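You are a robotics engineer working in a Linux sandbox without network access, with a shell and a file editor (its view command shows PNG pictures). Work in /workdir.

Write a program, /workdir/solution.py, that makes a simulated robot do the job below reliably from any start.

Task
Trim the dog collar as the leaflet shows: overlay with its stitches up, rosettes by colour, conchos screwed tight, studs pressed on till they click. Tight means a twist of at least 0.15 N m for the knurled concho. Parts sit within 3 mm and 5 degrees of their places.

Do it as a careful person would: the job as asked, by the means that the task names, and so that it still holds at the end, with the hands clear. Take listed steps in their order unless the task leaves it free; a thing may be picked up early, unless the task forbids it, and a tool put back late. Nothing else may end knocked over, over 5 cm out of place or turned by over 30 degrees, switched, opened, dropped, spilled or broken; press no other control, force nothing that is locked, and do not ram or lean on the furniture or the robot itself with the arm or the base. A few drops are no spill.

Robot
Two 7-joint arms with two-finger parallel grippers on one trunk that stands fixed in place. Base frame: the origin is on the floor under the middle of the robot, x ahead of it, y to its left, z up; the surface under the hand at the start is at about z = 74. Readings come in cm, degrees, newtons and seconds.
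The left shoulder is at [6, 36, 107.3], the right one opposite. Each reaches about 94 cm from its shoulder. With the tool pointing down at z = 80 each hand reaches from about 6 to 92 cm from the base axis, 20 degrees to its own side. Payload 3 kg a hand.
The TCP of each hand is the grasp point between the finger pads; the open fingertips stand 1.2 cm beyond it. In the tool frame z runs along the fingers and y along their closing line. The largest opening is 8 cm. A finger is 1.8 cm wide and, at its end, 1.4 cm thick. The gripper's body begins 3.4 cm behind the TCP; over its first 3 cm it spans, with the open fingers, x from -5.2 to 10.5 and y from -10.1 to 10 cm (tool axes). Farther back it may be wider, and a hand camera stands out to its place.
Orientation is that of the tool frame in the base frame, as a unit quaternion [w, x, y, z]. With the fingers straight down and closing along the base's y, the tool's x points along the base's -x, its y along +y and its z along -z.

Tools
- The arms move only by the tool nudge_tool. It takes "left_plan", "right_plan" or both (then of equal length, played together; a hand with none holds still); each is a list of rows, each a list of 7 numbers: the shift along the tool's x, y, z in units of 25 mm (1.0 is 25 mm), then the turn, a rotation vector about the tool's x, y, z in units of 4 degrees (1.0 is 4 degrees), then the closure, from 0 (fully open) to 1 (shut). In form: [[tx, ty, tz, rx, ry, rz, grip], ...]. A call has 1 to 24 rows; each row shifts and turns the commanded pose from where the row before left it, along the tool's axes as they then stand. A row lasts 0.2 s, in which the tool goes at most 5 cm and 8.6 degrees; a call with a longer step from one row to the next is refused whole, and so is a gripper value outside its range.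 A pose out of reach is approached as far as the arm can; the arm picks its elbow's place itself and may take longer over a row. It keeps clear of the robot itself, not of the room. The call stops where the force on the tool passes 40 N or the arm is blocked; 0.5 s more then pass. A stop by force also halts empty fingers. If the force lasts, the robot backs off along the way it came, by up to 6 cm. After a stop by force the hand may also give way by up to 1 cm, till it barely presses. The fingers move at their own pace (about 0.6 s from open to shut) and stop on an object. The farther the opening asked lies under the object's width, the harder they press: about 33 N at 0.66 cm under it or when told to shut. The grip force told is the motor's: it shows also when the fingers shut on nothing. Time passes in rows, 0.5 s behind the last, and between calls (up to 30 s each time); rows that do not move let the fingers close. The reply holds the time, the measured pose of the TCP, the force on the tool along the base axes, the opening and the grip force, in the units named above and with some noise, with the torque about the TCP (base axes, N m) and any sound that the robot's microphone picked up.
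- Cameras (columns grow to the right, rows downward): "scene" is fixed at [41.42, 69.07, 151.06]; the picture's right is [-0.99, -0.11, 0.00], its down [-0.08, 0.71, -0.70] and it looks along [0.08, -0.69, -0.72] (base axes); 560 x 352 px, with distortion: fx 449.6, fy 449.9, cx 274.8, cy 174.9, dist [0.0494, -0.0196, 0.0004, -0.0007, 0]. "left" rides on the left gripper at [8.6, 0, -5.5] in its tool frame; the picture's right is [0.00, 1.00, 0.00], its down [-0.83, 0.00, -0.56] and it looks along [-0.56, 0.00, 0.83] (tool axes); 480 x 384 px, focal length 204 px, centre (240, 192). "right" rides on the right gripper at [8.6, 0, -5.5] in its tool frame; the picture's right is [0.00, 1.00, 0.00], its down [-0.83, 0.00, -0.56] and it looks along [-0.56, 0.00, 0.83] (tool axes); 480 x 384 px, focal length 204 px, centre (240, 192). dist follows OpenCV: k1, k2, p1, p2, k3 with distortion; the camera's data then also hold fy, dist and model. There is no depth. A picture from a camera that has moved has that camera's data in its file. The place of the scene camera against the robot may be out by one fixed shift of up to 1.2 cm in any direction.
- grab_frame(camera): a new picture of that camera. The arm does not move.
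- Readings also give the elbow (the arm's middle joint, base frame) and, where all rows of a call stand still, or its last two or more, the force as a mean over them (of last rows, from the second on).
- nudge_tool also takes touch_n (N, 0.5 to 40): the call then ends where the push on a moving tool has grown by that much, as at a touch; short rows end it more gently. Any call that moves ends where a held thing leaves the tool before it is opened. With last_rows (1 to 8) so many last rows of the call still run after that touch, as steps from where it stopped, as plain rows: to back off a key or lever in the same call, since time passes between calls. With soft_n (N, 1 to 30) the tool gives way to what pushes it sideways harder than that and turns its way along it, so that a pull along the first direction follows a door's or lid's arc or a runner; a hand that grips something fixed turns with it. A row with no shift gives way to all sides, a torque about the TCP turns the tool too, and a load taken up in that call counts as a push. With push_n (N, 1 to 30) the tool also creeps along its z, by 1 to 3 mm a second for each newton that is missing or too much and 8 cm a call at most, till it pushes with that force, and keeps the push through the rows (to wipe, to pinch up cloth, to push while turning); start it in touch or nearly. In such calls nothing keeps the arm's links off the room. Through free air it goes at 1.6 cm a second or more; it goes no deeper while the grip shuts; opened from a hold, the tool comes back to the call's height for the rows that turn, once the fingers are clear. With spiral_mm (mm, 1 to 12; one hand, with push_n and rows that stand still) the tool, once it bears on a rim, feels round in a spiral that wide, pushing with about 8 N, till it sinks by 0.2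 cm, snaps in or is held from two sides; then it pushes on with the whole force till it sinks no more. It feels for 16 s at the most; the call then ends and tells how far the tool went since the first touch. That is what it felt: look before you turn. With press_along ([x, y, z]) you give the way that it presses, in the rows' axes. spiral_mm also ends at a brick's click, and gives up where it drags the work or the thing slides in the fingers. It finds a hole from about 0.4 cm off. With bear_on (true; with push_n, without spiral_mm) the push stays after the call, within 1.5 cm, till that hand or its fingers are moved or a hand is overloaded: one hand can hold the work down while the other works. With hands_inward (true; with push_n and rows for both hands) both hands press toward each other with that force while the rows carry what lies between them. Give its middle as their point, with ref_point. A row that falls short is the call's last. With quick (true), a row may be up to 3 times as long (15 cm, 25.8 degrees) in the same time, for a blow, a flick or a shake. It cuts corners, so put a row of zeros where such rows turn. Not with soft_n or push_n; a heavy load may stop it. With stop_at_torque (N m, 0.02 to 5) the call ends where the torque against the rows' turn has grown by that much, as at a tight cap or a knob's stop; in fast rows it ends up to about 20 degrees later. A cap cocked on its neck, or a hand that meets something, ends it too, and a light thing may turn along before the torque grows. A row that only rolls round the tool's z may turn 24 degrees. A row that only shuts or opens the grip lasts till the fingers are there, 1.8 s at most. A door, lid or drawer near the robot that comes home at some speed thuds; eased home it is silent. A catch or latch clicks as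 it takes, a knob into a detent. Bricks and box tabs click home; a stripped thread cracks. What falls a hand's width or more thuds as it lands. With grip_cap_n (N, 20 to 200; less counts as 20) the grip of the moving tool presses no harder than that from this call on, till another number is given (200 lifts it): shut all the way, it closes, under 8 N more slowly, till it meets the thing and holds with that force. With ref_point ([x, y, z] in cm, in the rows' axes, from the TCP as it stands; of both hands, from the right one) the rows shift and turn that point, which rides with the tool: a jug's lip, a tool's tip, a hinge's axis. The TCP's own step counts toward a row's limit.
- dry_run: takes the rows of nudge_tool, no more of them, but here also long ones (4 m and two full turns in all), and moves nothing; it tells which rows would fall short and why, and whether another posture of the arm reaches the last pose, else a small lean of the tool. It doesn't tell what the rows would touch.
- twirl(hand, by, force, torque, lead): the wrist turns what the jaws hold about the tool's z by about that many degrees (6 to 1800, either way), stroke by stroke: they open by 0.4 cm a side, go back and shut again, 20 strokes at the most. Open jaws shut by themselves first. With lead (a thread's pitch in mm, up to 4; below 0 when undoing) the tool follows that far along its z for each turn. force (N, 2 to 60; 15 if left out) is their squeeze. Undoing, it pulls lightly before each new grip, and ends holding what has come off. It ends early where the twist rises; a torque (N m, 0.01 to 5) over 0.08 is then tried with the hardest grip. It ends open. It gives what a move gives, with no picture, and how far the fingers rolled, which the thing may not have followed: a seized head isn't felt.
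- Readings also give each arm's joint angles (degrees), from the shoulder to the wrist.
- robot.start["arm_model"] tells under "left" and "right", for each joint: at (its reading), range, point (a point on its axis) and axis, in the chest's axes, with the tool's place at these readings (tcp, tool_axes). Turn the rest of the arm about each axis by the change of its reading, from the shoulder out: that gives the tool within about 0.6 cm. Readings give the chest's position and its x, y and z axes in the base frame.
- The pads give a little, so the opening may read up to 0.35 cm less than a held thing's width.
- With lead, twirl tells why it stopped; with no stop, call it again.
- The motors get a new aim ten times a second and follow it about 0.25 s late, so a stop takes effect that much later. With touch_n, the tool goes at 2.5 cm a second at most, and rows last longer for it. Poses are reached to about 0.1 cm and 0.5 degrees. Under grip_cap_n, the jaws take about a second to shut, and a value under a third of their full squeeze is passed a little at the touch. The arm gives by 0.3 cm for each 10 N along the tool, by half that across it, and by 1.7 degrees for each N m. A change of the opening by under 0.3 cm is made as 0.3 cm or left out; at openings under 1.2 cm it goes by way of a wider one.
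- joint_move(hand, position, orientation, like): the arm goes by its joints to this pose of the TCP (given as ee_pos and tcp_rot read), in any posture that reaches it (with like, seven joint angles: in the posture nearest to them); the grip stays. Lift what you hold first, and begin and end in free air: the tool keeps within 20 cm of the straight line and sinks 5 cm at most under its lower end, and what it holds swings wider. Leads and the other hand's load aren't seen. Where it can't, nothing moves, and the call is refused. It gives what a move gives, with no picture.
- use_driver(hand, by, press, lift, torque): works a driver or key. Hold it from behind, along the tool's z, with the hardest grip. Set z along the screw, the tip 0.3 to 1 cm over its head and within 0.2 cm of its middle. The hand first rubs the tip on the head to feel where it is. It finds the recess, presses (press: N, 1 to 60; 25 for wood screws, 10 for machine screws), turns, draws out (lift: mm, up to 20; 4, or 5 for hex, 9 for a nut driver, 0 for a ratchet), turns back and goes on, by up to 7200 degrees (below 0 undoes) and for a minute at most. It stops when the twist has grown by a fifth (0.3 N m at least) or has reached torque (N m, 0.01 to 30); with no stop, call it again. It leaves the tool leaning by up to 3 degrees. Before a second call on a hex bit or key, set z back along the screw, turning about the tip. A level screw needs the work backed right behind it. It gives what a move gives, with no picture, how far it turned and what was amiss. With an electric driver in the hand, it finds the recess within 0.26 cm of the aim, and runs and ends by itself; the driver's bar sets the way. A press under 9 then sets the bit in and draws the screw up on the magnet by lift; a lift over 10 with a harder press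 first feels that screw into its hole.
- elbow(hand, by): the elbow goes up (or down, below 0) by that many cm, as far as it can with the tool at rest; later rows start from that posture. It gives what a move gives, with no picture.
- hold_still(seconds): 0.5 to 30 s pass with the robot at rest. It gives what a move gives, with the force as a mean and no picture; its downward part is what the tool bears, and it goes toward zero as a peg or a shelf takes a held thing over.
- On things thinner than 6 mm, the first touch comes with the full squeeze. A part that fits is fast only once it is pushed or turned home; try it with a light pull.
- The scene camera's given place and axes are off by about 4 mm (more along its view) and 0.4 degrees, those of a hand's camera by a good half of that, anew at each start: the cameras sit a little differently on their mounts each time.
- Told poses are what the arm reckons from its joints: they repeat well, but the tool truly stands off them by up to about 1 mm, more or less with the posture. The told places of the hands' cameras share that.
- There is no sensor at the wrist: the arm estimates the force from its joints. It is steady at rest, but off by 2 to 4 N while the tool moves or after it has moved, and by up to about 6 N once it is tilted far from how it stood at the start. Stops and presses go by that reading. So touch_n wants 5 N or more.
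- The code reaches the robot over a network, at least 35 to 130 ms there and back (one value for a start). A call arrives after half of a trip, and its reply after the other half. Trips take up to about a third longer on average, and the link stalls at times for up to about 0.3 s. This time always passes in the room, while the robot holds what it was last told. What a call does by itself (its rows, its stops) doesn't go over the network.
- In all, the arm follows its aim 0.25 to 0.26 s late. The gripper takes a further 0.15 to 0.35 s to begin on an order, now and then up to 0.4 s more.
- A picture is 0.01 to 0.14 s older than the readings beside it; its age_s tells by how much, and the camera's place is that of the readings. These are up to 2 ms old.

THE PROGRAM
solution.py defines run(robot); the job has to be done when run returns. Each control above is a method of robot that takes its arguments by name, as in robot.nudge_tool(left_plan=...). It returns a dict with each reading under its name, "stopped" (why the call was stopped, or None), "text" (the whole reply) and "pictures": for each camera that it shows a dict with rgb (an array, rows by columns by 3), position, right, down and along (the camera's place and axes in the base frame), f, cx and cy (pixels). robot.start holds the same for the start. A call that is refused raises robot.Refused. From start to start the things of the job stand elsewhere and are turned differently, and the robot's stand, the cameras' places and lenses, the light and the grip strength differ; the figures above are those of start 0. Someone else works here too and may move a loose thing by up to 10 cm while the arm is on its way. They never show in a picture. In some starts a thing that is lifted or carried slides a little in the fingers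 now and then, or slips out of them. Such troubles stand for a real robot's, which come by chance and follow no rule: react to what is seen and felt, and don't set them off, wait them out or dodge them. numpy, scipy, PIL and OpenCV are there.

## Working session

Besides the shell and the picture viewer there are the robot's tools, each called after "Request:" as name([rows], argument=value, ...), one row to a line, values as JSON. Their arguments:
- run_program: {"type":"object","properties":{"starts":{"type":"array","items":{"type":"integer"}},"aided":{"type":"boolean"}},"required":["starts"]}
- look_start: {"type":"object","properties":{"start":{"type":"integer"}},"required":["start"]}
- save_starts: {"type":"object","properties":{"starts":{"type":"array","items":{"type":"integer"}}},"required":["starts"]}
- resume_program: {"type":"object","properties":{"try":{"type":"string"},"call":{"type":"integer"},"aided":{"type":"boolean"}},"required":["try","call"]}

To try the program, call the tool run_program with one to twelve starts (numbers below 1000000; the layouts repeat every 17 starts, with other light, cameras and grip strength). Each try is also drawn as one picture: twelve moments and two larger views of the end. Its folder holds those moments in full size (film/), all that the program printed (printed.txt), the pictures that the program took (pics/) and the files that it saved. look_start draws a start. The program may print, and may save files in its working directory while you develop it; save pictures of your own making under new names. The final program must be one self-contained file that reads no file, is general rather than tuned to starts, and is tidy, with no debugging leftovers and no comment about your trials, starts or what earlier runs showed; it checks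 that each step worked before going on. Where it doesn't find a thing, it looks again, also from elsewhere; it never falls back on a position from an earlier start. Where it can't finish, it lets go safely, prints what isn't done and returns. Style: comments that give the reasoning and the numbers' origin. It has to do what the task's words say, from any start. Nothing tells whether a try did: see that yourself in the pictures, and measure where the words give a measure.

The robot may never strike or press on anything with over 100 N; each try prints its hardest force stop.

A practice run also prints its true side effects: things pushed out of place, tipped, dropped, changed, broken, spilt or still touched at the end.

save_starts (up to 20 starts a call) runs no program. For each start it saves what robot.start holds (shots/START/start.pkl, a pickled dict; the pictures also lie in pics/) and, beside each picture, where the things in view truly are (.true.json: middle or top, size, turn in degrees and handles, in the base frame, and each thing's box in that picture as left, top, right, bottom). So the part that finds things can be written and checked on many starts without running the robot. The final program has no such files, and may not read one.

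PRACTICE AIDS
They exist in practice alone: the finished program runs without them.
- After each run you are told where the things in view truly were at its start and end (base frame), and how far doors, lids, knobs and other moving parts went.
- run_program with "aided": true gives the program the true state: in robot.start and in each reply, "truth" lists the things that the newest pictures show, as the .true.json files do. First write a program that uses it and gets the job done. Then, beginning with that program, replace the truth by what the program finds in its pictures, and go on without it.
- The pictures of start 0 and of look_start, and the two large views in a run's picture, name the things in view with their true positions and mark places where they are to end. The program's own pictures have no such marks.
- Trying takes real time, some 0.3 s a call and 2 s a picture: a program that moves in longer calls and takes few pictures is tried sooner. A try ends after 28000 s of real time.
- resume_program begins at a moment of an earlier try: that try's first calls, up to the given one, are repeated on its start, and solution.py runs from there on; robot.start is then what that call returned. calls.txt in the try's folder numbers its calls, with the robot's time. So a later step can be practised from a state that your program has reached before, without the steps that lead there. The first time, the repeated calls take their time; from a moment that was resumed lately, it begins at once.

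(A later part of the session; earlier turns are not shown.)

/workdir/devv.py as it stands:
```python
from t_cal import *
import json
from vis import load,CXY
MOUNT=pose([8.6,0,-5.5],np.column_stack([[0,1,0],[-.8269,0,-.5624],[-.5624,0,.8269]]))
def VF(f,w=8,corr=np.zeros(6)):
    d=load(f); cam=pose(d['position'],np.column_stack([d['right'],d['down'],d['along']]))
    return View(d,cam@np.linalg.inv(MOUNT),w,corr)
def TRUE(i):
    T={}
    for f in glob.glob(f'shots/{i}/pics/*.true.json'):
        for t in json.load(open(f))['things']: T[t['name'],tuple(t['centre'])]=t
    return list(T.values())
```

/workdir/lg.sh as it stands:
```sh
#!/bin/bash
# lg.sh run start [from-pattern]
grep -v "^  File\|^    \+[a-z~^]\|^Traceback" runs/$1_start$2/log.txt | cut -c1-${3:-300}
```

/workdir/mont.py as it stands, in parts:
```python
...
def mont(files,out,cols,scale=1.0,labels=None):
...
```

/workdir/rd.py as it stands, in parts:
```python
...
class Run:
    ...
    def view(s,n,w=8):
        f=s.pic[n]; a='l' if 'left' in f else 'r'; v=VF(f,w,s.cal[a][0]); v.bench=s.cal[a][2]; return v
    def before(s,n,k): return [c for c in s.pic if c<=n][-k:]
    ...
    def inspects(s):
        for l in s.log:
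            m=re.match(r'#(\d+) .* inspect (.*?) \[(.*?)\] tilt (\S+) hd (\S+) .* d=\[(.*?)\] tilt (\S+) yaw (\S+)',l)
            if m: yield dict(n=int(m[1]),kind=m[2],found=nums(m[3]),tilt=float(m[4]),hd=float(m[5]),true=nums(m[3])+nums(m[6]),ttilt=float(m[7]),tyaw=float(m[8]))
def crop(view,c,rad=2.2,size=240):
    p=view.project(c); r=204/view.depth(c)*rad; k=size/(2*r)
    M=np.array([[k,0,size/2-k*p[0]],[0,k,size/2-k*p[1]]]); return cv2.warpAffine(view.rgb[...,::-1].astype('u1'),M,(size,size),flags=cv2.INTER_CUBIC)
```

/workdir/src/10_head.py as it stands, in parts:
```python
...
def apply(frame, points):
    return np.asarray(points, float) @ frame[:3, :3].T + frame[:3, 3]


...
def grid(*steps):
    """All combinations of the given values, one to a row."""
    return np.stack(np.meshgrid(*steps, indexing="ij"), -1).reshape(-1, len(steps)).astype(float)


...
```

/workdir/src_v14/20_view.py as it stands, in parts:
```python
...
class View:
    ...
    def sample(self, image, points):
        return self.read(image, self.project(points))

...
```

Request:
run_program(starts=[35,43,44,47], aided=true)

```text
start 35: the program ran to its end; ended at 1214 s after 996 calls; force stops 0; side effects: none; picture: runs/018_start35/film.png
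truly, at the start (base frame, cm): overlay strap middle [69.7, 1.5, 76.3], turned -90.0 degrees; teal leather rosette middle [64.0, 23.5, 76.4], turned -90.0 degrees; red leather rosette middle [64.0, -12.5, 76.4], turned -90.0 degrees; cream leather rosette middle [64.0, -20.5, 76.4], turned -90.0 degrees; red leather rosette middle [64.0, 15.5, 76.4], turned -90.0 degrees; teal leather rosette middle [64.0, 7.5, 76.4], turned -90.0 degrees; knurled concho middle [46.0, 22.2, 76.1], turned -18.0 degrees; knurled concho middle [48.8, 15.8, 76.1], turned 44.0 degrees; knurled concho middle [49.1, 6.9, 76.1], turned -148.0 degrees; knurled concho middle [40.4, 19.4, 76.1], turned -84.0 degrees; knurled concho middle [37.4, 13.4, 75.3], turned 52.0 degrees; brass stud middle [51.7, -3.7, 76.0], turned -87.0 degrees; brass stud middle [47.5, -12.1, 76.0], turned -59.0 degrees; brass stud middle [52.1, -16.7, 76.0], turned 99.0 degrees; brass stud middle [41.4, -4.5, 76.0], turned 90.0 degrees; brass stud middle [44.5, -11.5, 76.0], turned 90.0 degrees
truly, at the end (base frame, cm): overlay strap middle [57.1, 1.5, 76.0], turned -90.0 degrees; teal leather rosette middle [57.1, -11.4, 76.4], turned -90.0 degrees; red leather rosette middle [57.1, -5.0, 76.4], turned -92.0 degrees; cream leather rosette middle [57.1, 1.5, 76.4], turned -90.0 degrees; red leather rosette middle [57.1, 7.9, 76.4], turned -88.0 degrees; teal leather rosette middle [57.0, 14.3, 76.4], turned -90.0 degrees; knurled concho middle [57.0, 1.5, 77.6], turned -21.0 degrees; knurled concho middle [57.0, -4.9, 77.6], turned 59.0 degrees; knurled concho middle [57.0, -11.3, 77.3], turned -165.0 degrees; knurled concho middle [57.0, 7.9, 77.6], turned -84.0 degrees; knurled concho middle [57.0, 14.3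, 77.6], turned 41.0 degrees; brass stud middle [57.0, -8.1, 76.8], turned 136.0 degrees; brass stud middle [57.0, -14.5, 76.8], turned -58.0 degrees; yellow duster middle [71.2, 55.9, 76.3], its own corners [[82.1, 58.5, 74.2], [72.7, 56.9, 74.0], [63.5, 46.8, 74.1], [73.2, 58.8, 80.2]], 20% lying open
1213.9

start 43: the program ran to its end; ended at 1671 s after 1366 calls; force stops 0; side effects: none; picture: runs/018_start43/film.png
truly, at the start (base frame, cm): overlay strap middle [74.7, 1.5, 76.3], turned -90.0 degrees; teal leather rosette middle [69.0, 23.5, 76.4], turned -90.0 degrees; red leather rosette middle [69.0, -12.5, 76.4], turned -90.0 degrees; cream leather rosette middle [69.0, -20.5, 76.4], turned -90.0 degrees; red leather rosette middle [69.0, 15.5, 76.4], turned -90.0 degrees; teal leather rosette middle [69.0, 7.5, 76.4], turned -90.0 degrees; knurled concho middle [56.1, 25.5, 76.1], turned 87.0 degrees; knurled concho middle [55.0, 17.5, 76.1], turned 90.0 degrees; knurled concho middle [55.0, 11.5, 76.1], turned 90.0 degrees; knurled concho middle [45.5, 20.1, 76.1], turned 53.0 degrees; knurled concho middle [49.2, 8.4, 76.1], turned -175.0 degrees; brass stud middle [56.5, -4.6, 76.0], turned 143.0 degrees; brass stud middle [57.2, -10.2, 76.0], turned -175.0 degrees; brass stud middle [55.0, -16.5, 76.0], turned 90.0 degrees; brass stud middle [49.9, -4.6, 76.0], turned -42.0 degrees; brass stud middle [49.8, -8.3, 76.0], turned 30.0 degrees
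truly, at the end (base frame, cm): overlay strap middle [62.0, 1.4, 76.0], turned -90.0 degrees; teal leather rosette middle [62.0, -11.4, 76.4], turned -73.0 degrees; red leather rosette middle [62.0, -4.9, 76.4], turned -90.0 degrees; cream leather rosette middle [62.0, 1.4, 76.4], turned -90.0 degrees; red leather rosette middle [62.0, 7.8, 76.4], turned -87.0 degrees; teal leather rosette middle [62.1, 14.3, 76.4], turned -90.0 degrees; knurled concho middle [62.0, 14.2, 77.6], turned 21.0 degrees; knurled concho middle [62.0, 1.4, 77.6], turned 90.0 degrees; knurled concho middle [62.0, -5.0, 77.6], turned 90.0 degrees; knurled concho middle [62.0, 7.8, 77.6], turned 57.0 degrees; knurled concho middle [62.0, -11.4, 77.3], turned -180.0 degrees; brass stud middle [62.0, 17.4, 76.8], turned -145.0 degrees; brass stud middle [54.6, 10.4, 76.0], turned -84.0 degrees; brass stud middle [54.5, 16.5, 76.0], turned 90.0 degrees; brass stud middle [62.7, 9.9, 76.8], turned 3.0 degrees; brass stud middle [61.2, 12.1, 76.8], turned 3.0 degrees
1671.3

start 44: the program ran to its end; ended at 1466 s after 1233 calls; force stops 0; side effects: none; picture: runs/018_start44/film.png
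truly, at the start (base frame, cm): overlay strap middle [74.7, 6.5, 76.3], turned -90.0 degrees; teal leather rosette middle [69.0, 28.5, 76.4], turned -90.0 degrees; red leather rosette middle [69.0, -7.5, 76.4], turned -90.0 degrees; cream leather rosette middle [69.0, -15.5, 76.4], turned -90.0 degrees; red leather rosette middle [69.0, 20.5, 76.4], turned -90.0 degrees; teal leather rosette middle [69.0, 12.5, 76.4], turned -90.0 degrees; knurled concho middle [56.0, 30.0, 76.1], turned -88.0 degrees; knurled concho middle [53.3, 25.4, 76.1], turned 122.0 degrees; knurled concho middle [54.1, 8.0, 76.1], turned 124.0 degrees; knurled concho middle [47.4, 25.3, 76.1], turned 53.0 degrees; knurled concho middle [50.2, 12.5, 76.1], turned 102.0 degrees; brass stud middle [52.7, 2.7, 76.0], turned 87.0 degrees; brass stud middle [55.0, -6.5, 76.0], turned 90.0 degrees; brass stud middle [55.6, -10.6, 76.0], turned 163.0 degrees; brass stud middle [45.0, 1.8, 76.0], turned -21.0 degrees; brass stud middle [46.4, -1.2, 76.0], turned -30.0 degrees
truly, at the end (base frame, cm): overlay strap middle [61.9, 6.6, 76.0], turned -90.0 degrees; teal leather rosette middle [62.0, -6.2, 76.4], turned -89.0 degrees; red leather rosette middle [62.0, 0.1, 76.4], turned -89.0 degrees; cream leather rosette middle [62.0, 6.5, 76.4], turned -88.0 degrees; red leather rosette middle [61.9, 13.0, 76.4], turned -82.0 degrees; teal leather rosette middle [61.9, 19.4, 76.4], turned -92.0 degrees; knurled concho middle [62.0, 13.0, 77.6], turned -25.0 degrees; knurled concho middle [62.0, 6.6, 77.6], turned 121.0 degrees; knurled concho middle [62.0, -6.2, 77.3], turned 111.0 degrees; knurled concho middle [62.0, 19.4, 77.6], turned 56.0 degrees; knurled concho middle [62.0, 0.2, 77.6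], turned 103.0 degrees; brass stud middle [62.0, 22.6, 76.8], turned 86.0 degrees; brass stud middle [63.0, 11.1, 76.8], turned 178.0 degrees; brass stud middle [62.0, 3.4, 76.8], turned 161.0 degrees; brass stud middle [62.0, 16.2, 76.8], turned -23.0 degrees; brass stud middle [62.0, 9.8, 76.8], turned -29.0 degrees
1466.1

start 47: the program ran to its end; ended at 652 s after 557 calls; force stops 0; side effects: none; picture: runs/018_start47/film.png
truly, at the start (base frame, cm): overlay strap middle [69.7, 1.5, 76.3], turned -90.0 degrees; teal leather rosette middle [64.0, 23.5, 76.4], turned -90.0 degrees; red leather rosette middle [64.0, -12.5, 76.4], turned -90.0 degrees; cream leather rosette middle [64.0, -20.5, 76.4], turned -90.0 degrees; red leather rosette middle [64.0, 15.5, 76.4], turned -90.0 degrees; teal leather rosette middle [64.0, 7.5, 76.4], turned -90.0 degrees; knurled concho middle [46.9, 32.2, 76.1], turned -41.0 degrees; knurled concho middle [50.8, 17.3, 76.1], turned -94.0 degrees; knurled concho middle [48.4, 9.9, 76.1], turned 89.0 degrees; knurled concho middle [42.1, 18.1, 76.1], turned 112.0 degrees; knurled concho middle [42.4, 11.0, 76.1], turned -160.0 degrees; brass stud middle [46.2, -9.6, 76.0], turned -24.0 degrees; brass stud middle [52.3, -13.4, 76.0], turned -46.0 degrees; brass stud middle [50.0, -16.5, 76.0], turned 90.0 degrees; brass stud middle [41.6, -5.9, 76.0], turned -114.0 degrees; brass stud middle [40.6, -13.2, 76.0], turned 167.0 degrees
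truly, at the end (base frame, cm): overlay strap middle [57.0, 1.5, 76.0], turned -90.0 degrees; teal leather rosette middle [63.9, 23.5, 76.4], turned -90.0 degrees; red leather rosette middle [64.0, -12.5, 76.4], turned -90.0 degrees; cream leather rosette middle [60.5, -7.2, 76.0], turned -90.0 degrees; red leather rosette middle [56.9, 7.8, 76.4], turned -85.0 degrees; teal leather rosette middle [57.0, 14.3, 76.4], turned -90.0 degrees; knurled concho middle [46.8, 32.2, 76.1], turned -41.0 degrees; knurled concho middle [50.7, 17.3, 76.1], turned -94.0 degrees; knurled concho middle [48.3, 9.9, 76.1], turned 89.0 degrees; knurled concho middle [42.0, 18.1, 76.1], turned 112.0 degrees; knurled concho middle [42.3, 11.0, 76.1], turned -160.0 degrees; brass stud middle [46.2, -9.6, 76.0], turned -24.0 degrees; brass stud middle [52.3, -13.4, 76.0], turned -46.0 degrees; brass stud middle [50.0, -16.5, 76.0], turned 90.0 degrees; brass stud middle [41.6, -5.9, 76.0], turned -114.0 degrees; brass stud middle [40.6, -13.2, 76.0], turned 167.0 degrees
651.5
```

```bash
cd /workdir; cat > sm.sh <<'E'
#!/bin/bash
# the eventful lines of a run
./lg.sh $1 $2 ${3:-170} | grep -v " loose [a-z]\{3\}(\|heard: snap\| cal \|colours" | grep -A${4:-3} "DROP\|Once more\|Stuck\|ALL DONE\|Error\|withdraw" | grep -v "^--" | sed 's/ [0-9][0-9]:[0-9][0-9] / /; s/j56.*//; s/Once more://'
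E
chmod +x sm.sh; echo == 35; grep twirl runs/018_start35/log.txt | cut -c1-130; ./sm.sh 018 35 150 1; echo == 47;  ./sm.sh 018 47 150 2 | head -40
```

```text
== 35
   #372 twirl t442 [56.96, -11.27, 78.19] F [0.9, -0.3, -0.4] w 3.56 ['fingers rolled: 450.0', 'strokes: 4', 450.0]
   #378 twirl t480 [56.92, -11.27, 78.2] F [1.4, 0.3, -1.8] w 3.46 ['fingers rolled: 450.0', 'strokes: 4', 450.0]
   #384 twirl t519 [56.95, -11.29, 78.31] F [-0.3, 0.2, -2.0] w 3.46 ['fingers rolled: 450.0', 'strokes: 4', 450.0]
   #390 twirl t542 [56.99, -11.36, 78.24] F [0.1, 0.4, -1.7] w 3.46 ['fingers rolled: 85.0', 'strokes: 3', 'stopped: the twist at 
DROP red rosette [57.02  7.78 81.12]
 induced drop.
#180 t213 l inspect red rosette [56.85  7.88 76.35] tilt 0 hd 0 [0.55 0.42 0.54] TRUE red leat d=[0.05 0.02 0.05] tilt 0 yaw -90.0
DROP red rosette [56.9  -4.73 79.58]
 induced drop.
#289 t326 r sat -2 -0.16 [0.75] TRUE red leat d=[ 0.09 -0.25  0.02] tilt 0 yaw -94.0
DROP concho [55.99 -2.7  80.98]
 induced drop.
#444 t606 l inspect concho [55.39 -2.84 76.94] tilt 31 hd 161 [0.69 0.75 0.4  0.42 0.9  0.47] TRUE knurled  d=[0.11 0.14 0.06] tilt 31 yaw 43.0
DROP concho [57.    1.37 80.59]
 induced drop.
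#541 t714 l sat 0 0.34 [0.61] TRUE knurled  d=[0.07 0.1  0.39] tilt 0 yaw -21.0
DROP stud [56.98 17.5  80.  ]
 induced drop.
#695 t891 l sat 5 0.06 [0.89] TRUE brass st d=[-0.08  0.1   0.18] tilt 0 yaw -14.0
DROP stud [52.17 -3.7  81.01]
 induced drop.
#788 t989 l inspect stud [52.15 -3.81 76.01] tilt 0 hd 0 [1.4  1.1  0.96] TRUE brass st d=[ 0.05  0.11 -0.01] tilt 0 yaw -84.0
DROP stud [50.76 -9.71 81.  ]
 induced drop.
#911 t1122 l inspect stud [50.7  -9.83 76.01] tilt 0 hd 0 [1.37 1.11 1.01] TRUE brass st d=[-0.    0.03 -0.01] tilt 0 yaw 91.0
ALL DONE
== 47
DROP overlay [57.    1.44 79.14]
 induced drop.
 the overlay's holes and stitches aren't where it was seen.
#154 t172 r pick [ 0.04 -0.    0.96] [ 0.  0. -1.] yaw 90 pitch 0 w 2.54 26.0 
#162 t182 r thread True sunk 1.23 of 1.10 col
DROP red rosette [57.02  8.02 81.04]
 induced drop.
#254 t294 l inspect red rosette [58.23  7.47 76.68] tilt 27 hd -18 [0.69 0.63 0.4  0.83 0.63 0.89] TRUE red leat d=[-0.03 -0.07  0.12] tilt 27 y
#266 t308 l pick [-0.02 -0.    1.15] [ 0.07 -0.   -1.  ] yaw -4 pitch 32 w 3.41 26.0 
DROP cream rosette [59.87 -7.44 81.02]
 induced drop.
#362 t415 r inspect cream rosette [60.46 -7.3  75.62] tilt 0 hd 0 [0.61 0.32 0.28 0.27 0.47 0.28] TRUE cream le d=[0.04 0.1  0.38] tilt 12 yaw -
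 the fingers find no room at the cream rosette.
#386 t444 r inspect cream rosette [60.47 -7.31 75.62] tilt 0 hd 0 [0.67 0.26 0.33 0.3  0.47 0.29] TRUE cream le d=[0.03 0.11 0.38] tilt 12 yaw -
 the fingers find no room at the cream rosette.
#410 t472 r inspect cream rosette [60.48 -7.3  75.62] tilt 0 hd 0 [0.75 0.25 0.35 0.28 0.48 0.29] TRUE cream le d=[0.02 0.1  0.38] tilt 12 yaw -
 the fingers find no room at the cream rosette.
#434 t501 r inspect cream rosette [60.47 -7.31 75.62] tilt 0 hd 0 [0.58 0.26 0.29 0.2  0.47 0.23] TRUE cream le d=[0.03 0.11 0.38] tilt 12 yaw -
 the fingers find no room at the cream rosette.
#458 t530 r inspect cream rosette [60.48 -7.3  75.62] tilt 0 hd 0 [0.64 0.26 0.34 0.15 0.43 0.27] TRUE cream le d=[0.02 0.1  0.38] tilt 12 yaw -
 the fingers find no room at the cream rosette.
#482 t559 r inspect cream rosette [60.47 -7.31 75.62] tilt 0 hd 0 [0.63 0.29 0.3  0.26 0.47 0.26] TRUE cream le d=[0.03 0.11 0.38] tilt 12 yaw -
 the fingers find no room at the cream rosette.
#506 t588 r inspect cream rosette [60.47 -7.31 75.93] tilt 0 hd 0 [0.6  0.34 0.62 0.69 0.51 0.52] TRUE cream le d=[0.03 0.11 0.07] tilt 12 yaw -
 the fingers find no room at the cream rosette.
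#530 t617 r inspect cream rosette [60.48 -7.31 75.62] tilt 0 hd 0 [0.68 0.26 0.28 0.26 0.46 0.26] TRUE cream le d=[0.02 0.11 0.38] tilt 12 yaw -
 the fingers find no room at the cream rosette.
#554 t646 r inspect cream rosette [60.49 -7.31 75.62] tilt 0 hd 0 [0.62 0.23 0.24 0.26 0.45 0.26] TRUE cream le d=[0.01 0.11 0.38] tilt 12 yaw -
 the fingers find no room at the cream rosette.
<run_path>.Stuck: the fingers find no room at the cream rosette
```

```bash
cd /workdir && echo == 43; ./sm.sh 018 43 150 2 | awk '!s[substr($0,1,30)]++ || /^ /' | head -70; echo == 44;  ./sm.sh 018 44 150 2 | head -56
```

```text
== 43
DROP red rosette [62.05  7.88 79.64]
 induced drop.
#197 t233 l sat 2 -0.12 [0.69] TRUE red leat d=[-0.11  0.1   0.04] tilt 0 yaw -90.0
#209 t247 r inspect cream rosette [ 68.92 -20.44  76.36] tilt 0 hd 0 [0.73 0.82 0.82] TRUE cream le d=[ 0.08 -0.06  0.04] tilt 0 yaw -90.0
DROP teal rosette [ 62.24 -11.26  81.07]
 induced drop.
#317 t384 r inspect teal rosette [ 61.79 -11.33  76.34] tilt 0 hd 0 [0.73 0.67 0.64] TRUE teal lea d=[0.11 0.03 0.06] tilt 0 yaw -90.0
#328 t396 r pick [0.05 0.   1.01] [ 0.  0. -1.] yaw 75 pitch 0 w 3.35 28.3 
DROP concho [61.96 -4.94 80.6 ]
 induced drop.
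#454 t641 l inspect concho [55.1  17.54 76.06] tilt 0 hd 0 [0.52 0.88 0.82] TRUE knurled  d=[-0.1  -0.04  0.04] tilt 0 yaw 90.0
#465 t652 l pick [-0.01 -0.    0.76] [ 0.01  0.   -1.  ] yaw -90 pitch 0 w 2.32 28.3 
 the concho doesn't go on its post.
#482 t674 l put_down [54.63  1.54 76.05] pitch 0 
#495 t690 l sat -2 0.36 [0.63] TRUE knurled  d=[-0.1 -0.   0.4] tilt 0 yaw 90.0
 the concho slipped out of the fingers.
 no loose concho lies where one was seen.
#600 t807 l inspect concho [55.54 24.36 76.06] tilt 180 hd -180 [1.16 0.54 0.69 0.54 0.39 1.06] TRUE knurled  d=[-0.14 -0.06  0.04] tilt 180 yaw
DROP concho [55.45 24.81 77.18]
 induced drop.
#628 t840 l inspect concho [45.6  20.14 76.06] tilt 0 hd 0 [0.41 0.85 0.83] TRUE knurled  d=[-0.1  -0.04  0.04] tilt 0 yaw 53.0
#639 t852 l pick [-0.03 -0.    0.7 ] [ 0. -0. -1.] yaw -90 pitch 0 w 2.3 27.8 
DROP stud [62.07 17.42 80.09]
 induced drop.
#810 t1051 l inspect stud [50.01 -4.57 76.01] tilt 0 hd 0 [1.42 1.32 1.19] TRUE brass st d=[-0.11 -0.03 -0.01] tilt 0 yaw -42.0
#821 t1062 l pick [-0.08  0.    0.76] [ 0. -0. -1.] yaw -90 pitch 0 w 1.22 28.3 
 the stud doesn't go on its post.
#839 t1085 l put_down [54.64 17.99 75.98] pitch 1 
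#853 t1101 l sat 5 0.12 [0.76] TRUE brass st d=[-0.11 -0.1   0.13] tilt 0 yaw -145.0
DROP stud [62.14 11.02 79.4 ]
 induced drop.
#905 t1156 l sat 3 0.38 [0.61] TRUE brass st d=[ 0.09 -1.1   0.03] tilt 90 yaw 2.0
 the stud doesn't click.
#938 t1195 l sat 3 None [0.46, 0.19, 0.25] TRUE brass st d=[ 0.29 -1.1   0.03] tilt 90 yaw 2.0
#947 t1203 l inspect stud [ 57.32 -10.18  76.01] tilt 0 hd 0 [1.47 1.13 1.11] TRUE brass st d=[-0.12 -0.02 -0.01] tilt 0 yaw -175.0
 the stud doesn't go on its post.
#976 t1240 l put_down [54.56 10.5  75.98] pitch -0 
#995 t1263 l sat 3 None [0.22, 0.24, 0.37] TRUE brass st d=[ 0.39 -1.2   0.03] tilt 90 yaw 2.0
 the stud doesn't go on its post.
#1033 t1302 l put_down [54.65 10.48 75.98] pitch 0 
#1052 t1324 l sat 3 None [0.15, 0.11, 0.34] TRUE brass st d=[ 0.39 -1.2   0.03] tilt 90 yaw 2.0
DROP stud [62.15 10.99 81.06]
 induced drop.
#1095 t1372 l sat 3 None [0.25, 0.27, 0.25] TRUE brass st d=[ 0.39 -1.2   0.03] tilt 90 yaw 3.0
#1104 t1380 l inspect stud [ 55.12 -16.47  76.01] tilt 0 hd 0 [1.33 1.3  1.18] TRUE brass st d=[-0.12 -0.03 -0.01] tilt 0 yaw 90.0
 the stud doesn't go on its post.
#1133 t1414 l put_down [54.65 16.43 75.96] pitch -0 
#1152 t1437 l sat 3 None [0.25, 0.35, 0.18] TRUE brass st d=[ 0.49 -1.2   0.03] tilt 90 yaw 3.0
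 the stud doesn't go on its post.
#1190 t1476 l put_down [54.62 16.54 75.97] pitch -1 
#1209 t1498 l sat 3 None [0.26, 0.28, 0.18] TRUE brass st d=[ 0.49 -1.2   0.03] tilt 90 yaw 3.0
 the stud doesn't go on its post.
#1247 t1540 l put_down [54.52  4.54 76.  ] pitch -0 
#1266 t1562 l sat 3 None [0.18, 0.35, 0.12] TRUE brass st d=[ 0.49 -1.2   0.03] tilt 90 yaw 3.0
 the stud doesn't go on its post.
#1304 t1602 l put_down [54.64  4.52 75.95] pitch -0 
#1323 t1624 l sat 3 None [0.21, 0.38, 0.15] TRUE brass st d=[ 0.59 -1.2   0.03] tilt 90 yaw 3.0
 the stud doesn't go on its post.
<run_path>.Stuck: the stud doesn't go on its post

#1361 t1664 l put_down [54.6   4.51 75.99] pitch -0 
== 44
DROP red rosette [61.94 12.88 79.74]
 induced drop.
#185 t206 l sat 2 -0.08 [0.62] TRUE red leat d=[0.01 0.02 0.02] tilt 0 yaw -90.0
#197 t220 r inspect cream rosette [ 69.04 -15.5   76.43] tilt 0 hd 0 [0.93 0.95 1.01] TRUE cream le d=[-0.04 -0.   -0.03] tilt 0 yaw -90.0
DROP teal rosette [61.89 -6.17 81.04]
 induced drop.
#303 t329 l inspect teal rosette [61.85 -6.25 76.33] tilt 0 hd 0 [0.74 0.59 0.63] TRUE teal lea d=[ 0.15 -0.05  0.07] tilt 0 yaw -90.0
#314 t339 l pick [-0.01 -0.    1.04] [ 0.01 -0.   -1.  ] yaw -90 pitch 0 w 3.48 32.0 
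DROP concho [54.74 20.86 81.08]
 induced drop.
#436 t565 l inspect concho [50.07 12.52 76.09] tilt 0 hd 0 [0.83 0.46 0.43] TRUE knurled  d=[ 0.13 -0.02  0.01] tilt 0 yaw 102.0
#447 t575 l pick [-0.05 -0.    0.72] [ 0. -0. -1.] yaw -90 pitch 0 w 2.25 32.1 
DROP concho [61.88 12.87 80.59]
 induced drop.
#537 t663 l sat 2 0.30 [0.65] TRUE knurled  d=[0.11 0.11 0.37] tilt 0 yaw -25.0
#546 t669 l inspect concho [47.25 25.31 76.09] tilt 0 hd 0 [0.87 0.49 0.28] TRUE knurled  d=[ 0.15 -0.01  0.01] tilt 0 yaw 53.0
DROP stud [61.85 22.47 80.09]
 induced drop.
#612 t736 l sat 5 0.00 [0.79] TRUE brass st d=[0.11 0.02 0.14] tilt 0 yaw 86.0
#631 t754 l inspect stud [44.85  1.81 76.04] tilt 0 hd 0 [1.13 0.81 0.88] TRUE brass st d=[ 0.15 -0.01 -0.04] tilt 0 yaw -21.0
DROP stud [61.91  9.76 80.08]
 induced drop.
#706 t830 l inspect stud [46.28 -1.21 76.04] tilt 0 hd 0 [1.13 0.86 0.91] TRUE brass st d=[ 0.12  0.01 -0.04] tilt 0 yaw -30.0
#717 t841 l pick [ 0.06 -0.    0.76] [-0.01  0.   -1.  ] yaw -90 pitch -0 w 1.14 32.1 
DROP stud [61.86 -3.09 81.18]
 induced drop.
#829 t965 l loose 
#832 t971 l loose 
 the fingers didn't get the stud by its sides.
#877 t1025 l loose 
#889 t1040 l loose 
 no stud is to be found.
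#906 t1061 l loose 
#918 t1078 l loose 
 the fingers didn't get the stud by its sides.
#966 t1136 l loose 
#969 t1140 l loose 
 no stud is to be found.
#995 t1175 l loose 
#1004 t1185 l loose 
 the fingers didn't get the stud by its sides.
#1055 t1249 l loose 
#1064 t1260 l loose 
 no stud is to be found.
#1084 t1285 l loose 
#1087 t1288 l loose 
 the fingers didn't get the stud by its sides.
#1144 t1358 l loose 
#1153 t1368 l loose 
 no stud is to be found.
#1185 t1408 l loose 
#1188 t1412 l loose 
 the fingers didn't get the stud by its sides.
<run_path>.Stuck: the fingers didn't get the stud by its sides
```

```bash
cd /workdir && ./lg.sh 018 44 260 | sed -n '/^#69[0-9] /,/^#89[0-9] /p' | grep -v "snap" | cut -c1-200 | head -32; python3 - <<'E'
from rd import *
ims=[]
R=Run('018_start43')
for n in R.before(905,3)+R.before(938,3):
    v=R.view(n); ims.append(crop(v,np.array([62.1,10.3,76.6]),4,200))
R=Run('018_start44')
I=[i for i in R.inspects() if i['n']>830][0]; print(I)
for n in R.before(I['n'],6):
    v=R.view(n); ims.append(crop(v,I['true'],4,200))
R=Run('018_start47')
for n in R.before(362,6):
    v=R.view(n); ims.append(crop(v,np.array([60.5,-7.2,76]),4,200))
mont(ims,'view/a.png',6)
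E
```

```text
#697 t821 58:58 l loose stu(-13,-18)0.8 stu(-6,-17)0.6 stu(-16,-8)0.6 con(-18,35)0.2
#706 t830 59:12 l inspect stud [46.28 -1.21 76.04] tilt 0 hd 0 [1.13 0.86 0.91] TRUE brass st d=[ 0.12  0.01 -0.04] tilt 0 yaw -30.0
#717 t841 59:29 l pick [ 0.06 -0.    0.76] [-0.01  0.   -1.  ] yaw -90 pitch -0 w 1.14 32.1 j56 [-25.0, 26.2]
   #727 nudge_tool t862 [61.94, 9.65, 77.78] F [-1.9, -0.8, 0.9] w 1.13 ['the left tool went since the first touch: [-0.11, 0.19, -0.38]', 'stopped in row 3 (left hand): it sank and bears again, or is
#727 t862 01:07 l thread True sunk 0.37 of 0.40 col [-0.03 -0.03  0.05] TRUE brass st d=[ 0.05  0.05 -0.07] tilt 1 yaw -27.0
#733 t867 01:17 l sat 1 -0.02 [0.63] TRUE brass st d=[0.01 0.12 0.12] tilt 0 yaw -29.0
#752 t885 01:57 l inspect stud [ 55.48 -10.61  76.04] tilt 0 hd 0 [1.09 0.89 0.83] TRUE brass st d=[ 0.12  0.01 -0.04] tilt 0 yaw 163.0
#763 t896 02:16 l pick [-0.01 -0.    0.78] [-0.  0. -1.] yaw -90 pitch -0 w 1.13 32.2 j56 [-22.9, 41.6]
#772 t906 02:45 l thread True sunk 0.43 of 0.40 col [-0.03  0.1   0.03] TRUE brass st d=[ 0.12  0.   -0.01] tilt 1 yaw 160.0
#778 t910 02:55 l sat -1 0.12 [0.71] TRUE brass st d=[0.11 0.12 0.1 ] tilt 0 yaw 160.0
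#797 t928 03:39 l inspect stud [ 49.39 -11.47  76.04] tilt 0 hd 0 [1.07 0.88 0.87] TRUE teal lea d=[12.61  5.27  0.36] tilt 0 yaw -89.0
#808 t939 03:53 l pick [ 0.02 -0.    0.78] [ 0.01  0.   -1.  ] yaw -90 pitch 0 w 1.19 32.7 j56 [-23.3, 37.7]
DROP stud [61.86 -3.09 81.18]
Once more: induced drop.
#817 t950 04:10 l loose con(-18,35)0.2
#820 t953 04:15 l loose stu(6,-14)0.2 con(-18,35)0.2
#823 t957 04:19 l loose con(-17,35)0.2 stu(6,-14)0.2
#826 t960 04:24 l loose con(-17,35)0.2
#829 t965 04:31 l loose 
#832 t971 04:41 l loose 
#835 t975 04:47 l loose 
#838 t978 04:53 l loose 
#841 t983 05:01 l loose stu(7,5)0.2
#860 t1005 05:39 l inspect stud [69.05 12.37 75.96] tilt 139 hd -25 [0.08 0.66 0.38 0.2  0.67 0.53] TRUE brass st d=[-6.05 -1.27  0.84] tilt 90 yaw 178.0
Once more: the fingers didn't get the stud by its sides.
#877 t1025 06:16 l loose 
#880 t1028 06:22 l loose stu(6,-14)0.2
#883 t1032 06:28 l loose con(-17,35)0.2 stu(6,-14)0.2
#886 t1036 06:35 l loose con(-17,35)0.2
#889 t1040 06:43 l loose 
#892 t1045 06:51 l loose 
{'n': 860, 'kind': 'stud', 'found': array([69.05, 12.37, 75.96]), 'tilt': 139.0, 'hd': -25.0, 'true': array([63. , 11.1, 76.8]), 'ttilt': 90.0, 'tyaw': 178.0}
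```

View /workdir/view/a.png

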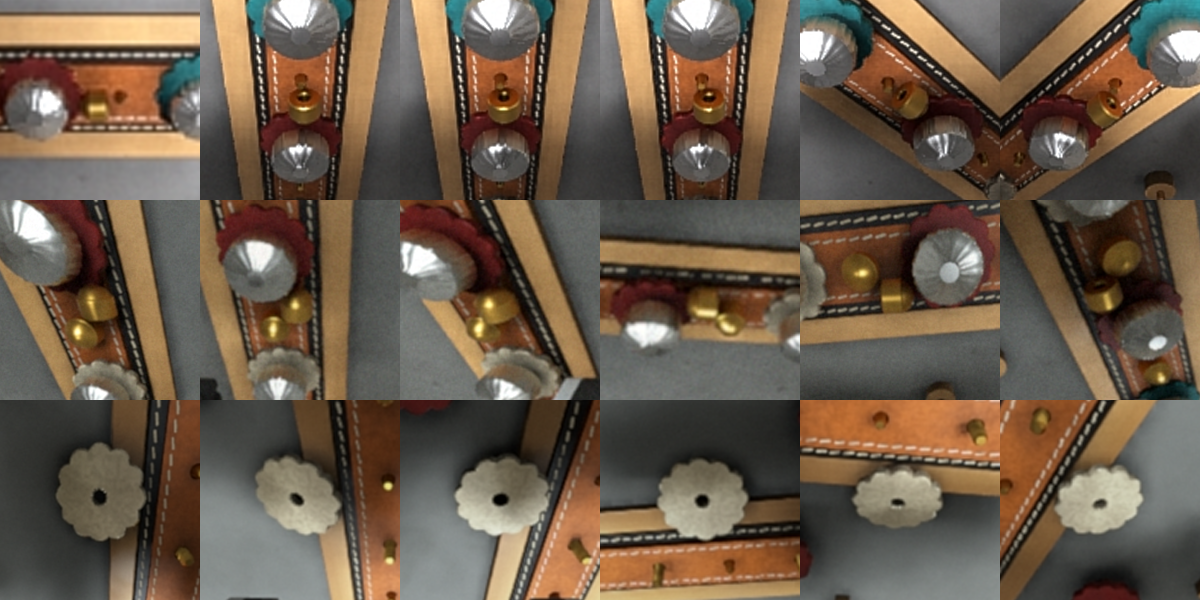

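```bash
cd /workdir && grep -h -B3 -A3 "left the tool\|slipped" runs/018_start43/log.txt | cut -c1-250; grep -l "slipped out" runs/*/log.txt; python3 - <<'E'
from rd import *
R=Run('018_start44')
ims=[]
for n in (820,826,841):
    v=R.view(R.before(n,1)[0]); b=v.bench
    xs,ys=np.arange(-8,18,.05),np.arange(-30,30,.05)
    P=apply(b.collar,grid(xs,ys,[0.3])).reshape(len(xs),len(ys),3)
    im=v.sample(v.rgb,P)[...,::-1].astype('u1').copy()
    for x in range(-5,18,5): cv2.putText(im,str(x),(0,int((x+8)*20)+4),0,.4,(0,255,255))
    for y in range(-25,30,5): cv2.putText(im,'|%d'%y,(int((y+30)*20)-2,12),0,.4,(0,255,255))
    ims.append(im)
mont(ims[:2],'view/a.png',1)
E
```

```text
#530 t722 59:20 l sat 0 0.32 [0.62] TRUE knurled  d=[-0.1  -0.    0.39] tilt 0 yaw 91.0
#539 t730 59:31 l inspect concho [56.2  25.54 76.06] tilt 0 hd 0 [0.51 0.84 0.76] TRUE knurled  d=[-0.1  -0.04  0.04] tilt 0 yaw 87.0
#550 t743 59:51 l pick [0.01 0.   0.69] [ 0. -0. -1.] yaw -165 pitch 0 w 2.16 28.1 j56 [-9.8, 21.0]
   #552 nudge_tool t746 [60.03, 14.0, 81.06] F [-0.8, 2.3, -1.4] w 0.0 ['stopped in row 7 (left hand): the held thing left the tool; the commanded pose is now the measured one']
Once more: the concho slipped out of the fingers.
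#557 t753 00:09 l loose con(-6,15)1.3 stu(-12,-9)0.8 stu(-12,-6)0.8 con(-16,19)0.7 stu(-5,-11)0.6 stu(-6,-6)0.6 con(12,11)0.2 stu(-14,-18)1.2 stu(-7,-18)0.9 con(-17,35)0.3
Once more: no loose concho lies where one was seen.
#581 t783 00:50 l loose con(-7,23)0.9 stu(-12,-9)0.7 stu(-12,-6)0.6 stu(-5,-11)0.6 stu(-6,-6)0.5 con(-17,18)0.3 con(12,11)0.2 stu(-14,-18)1.2 stu(-7,-18)0.9 con(-17,35)0.3
runs/014_start102/log.txt
runs/016_start102/log.txt
runs/018_start43/log.txt
```

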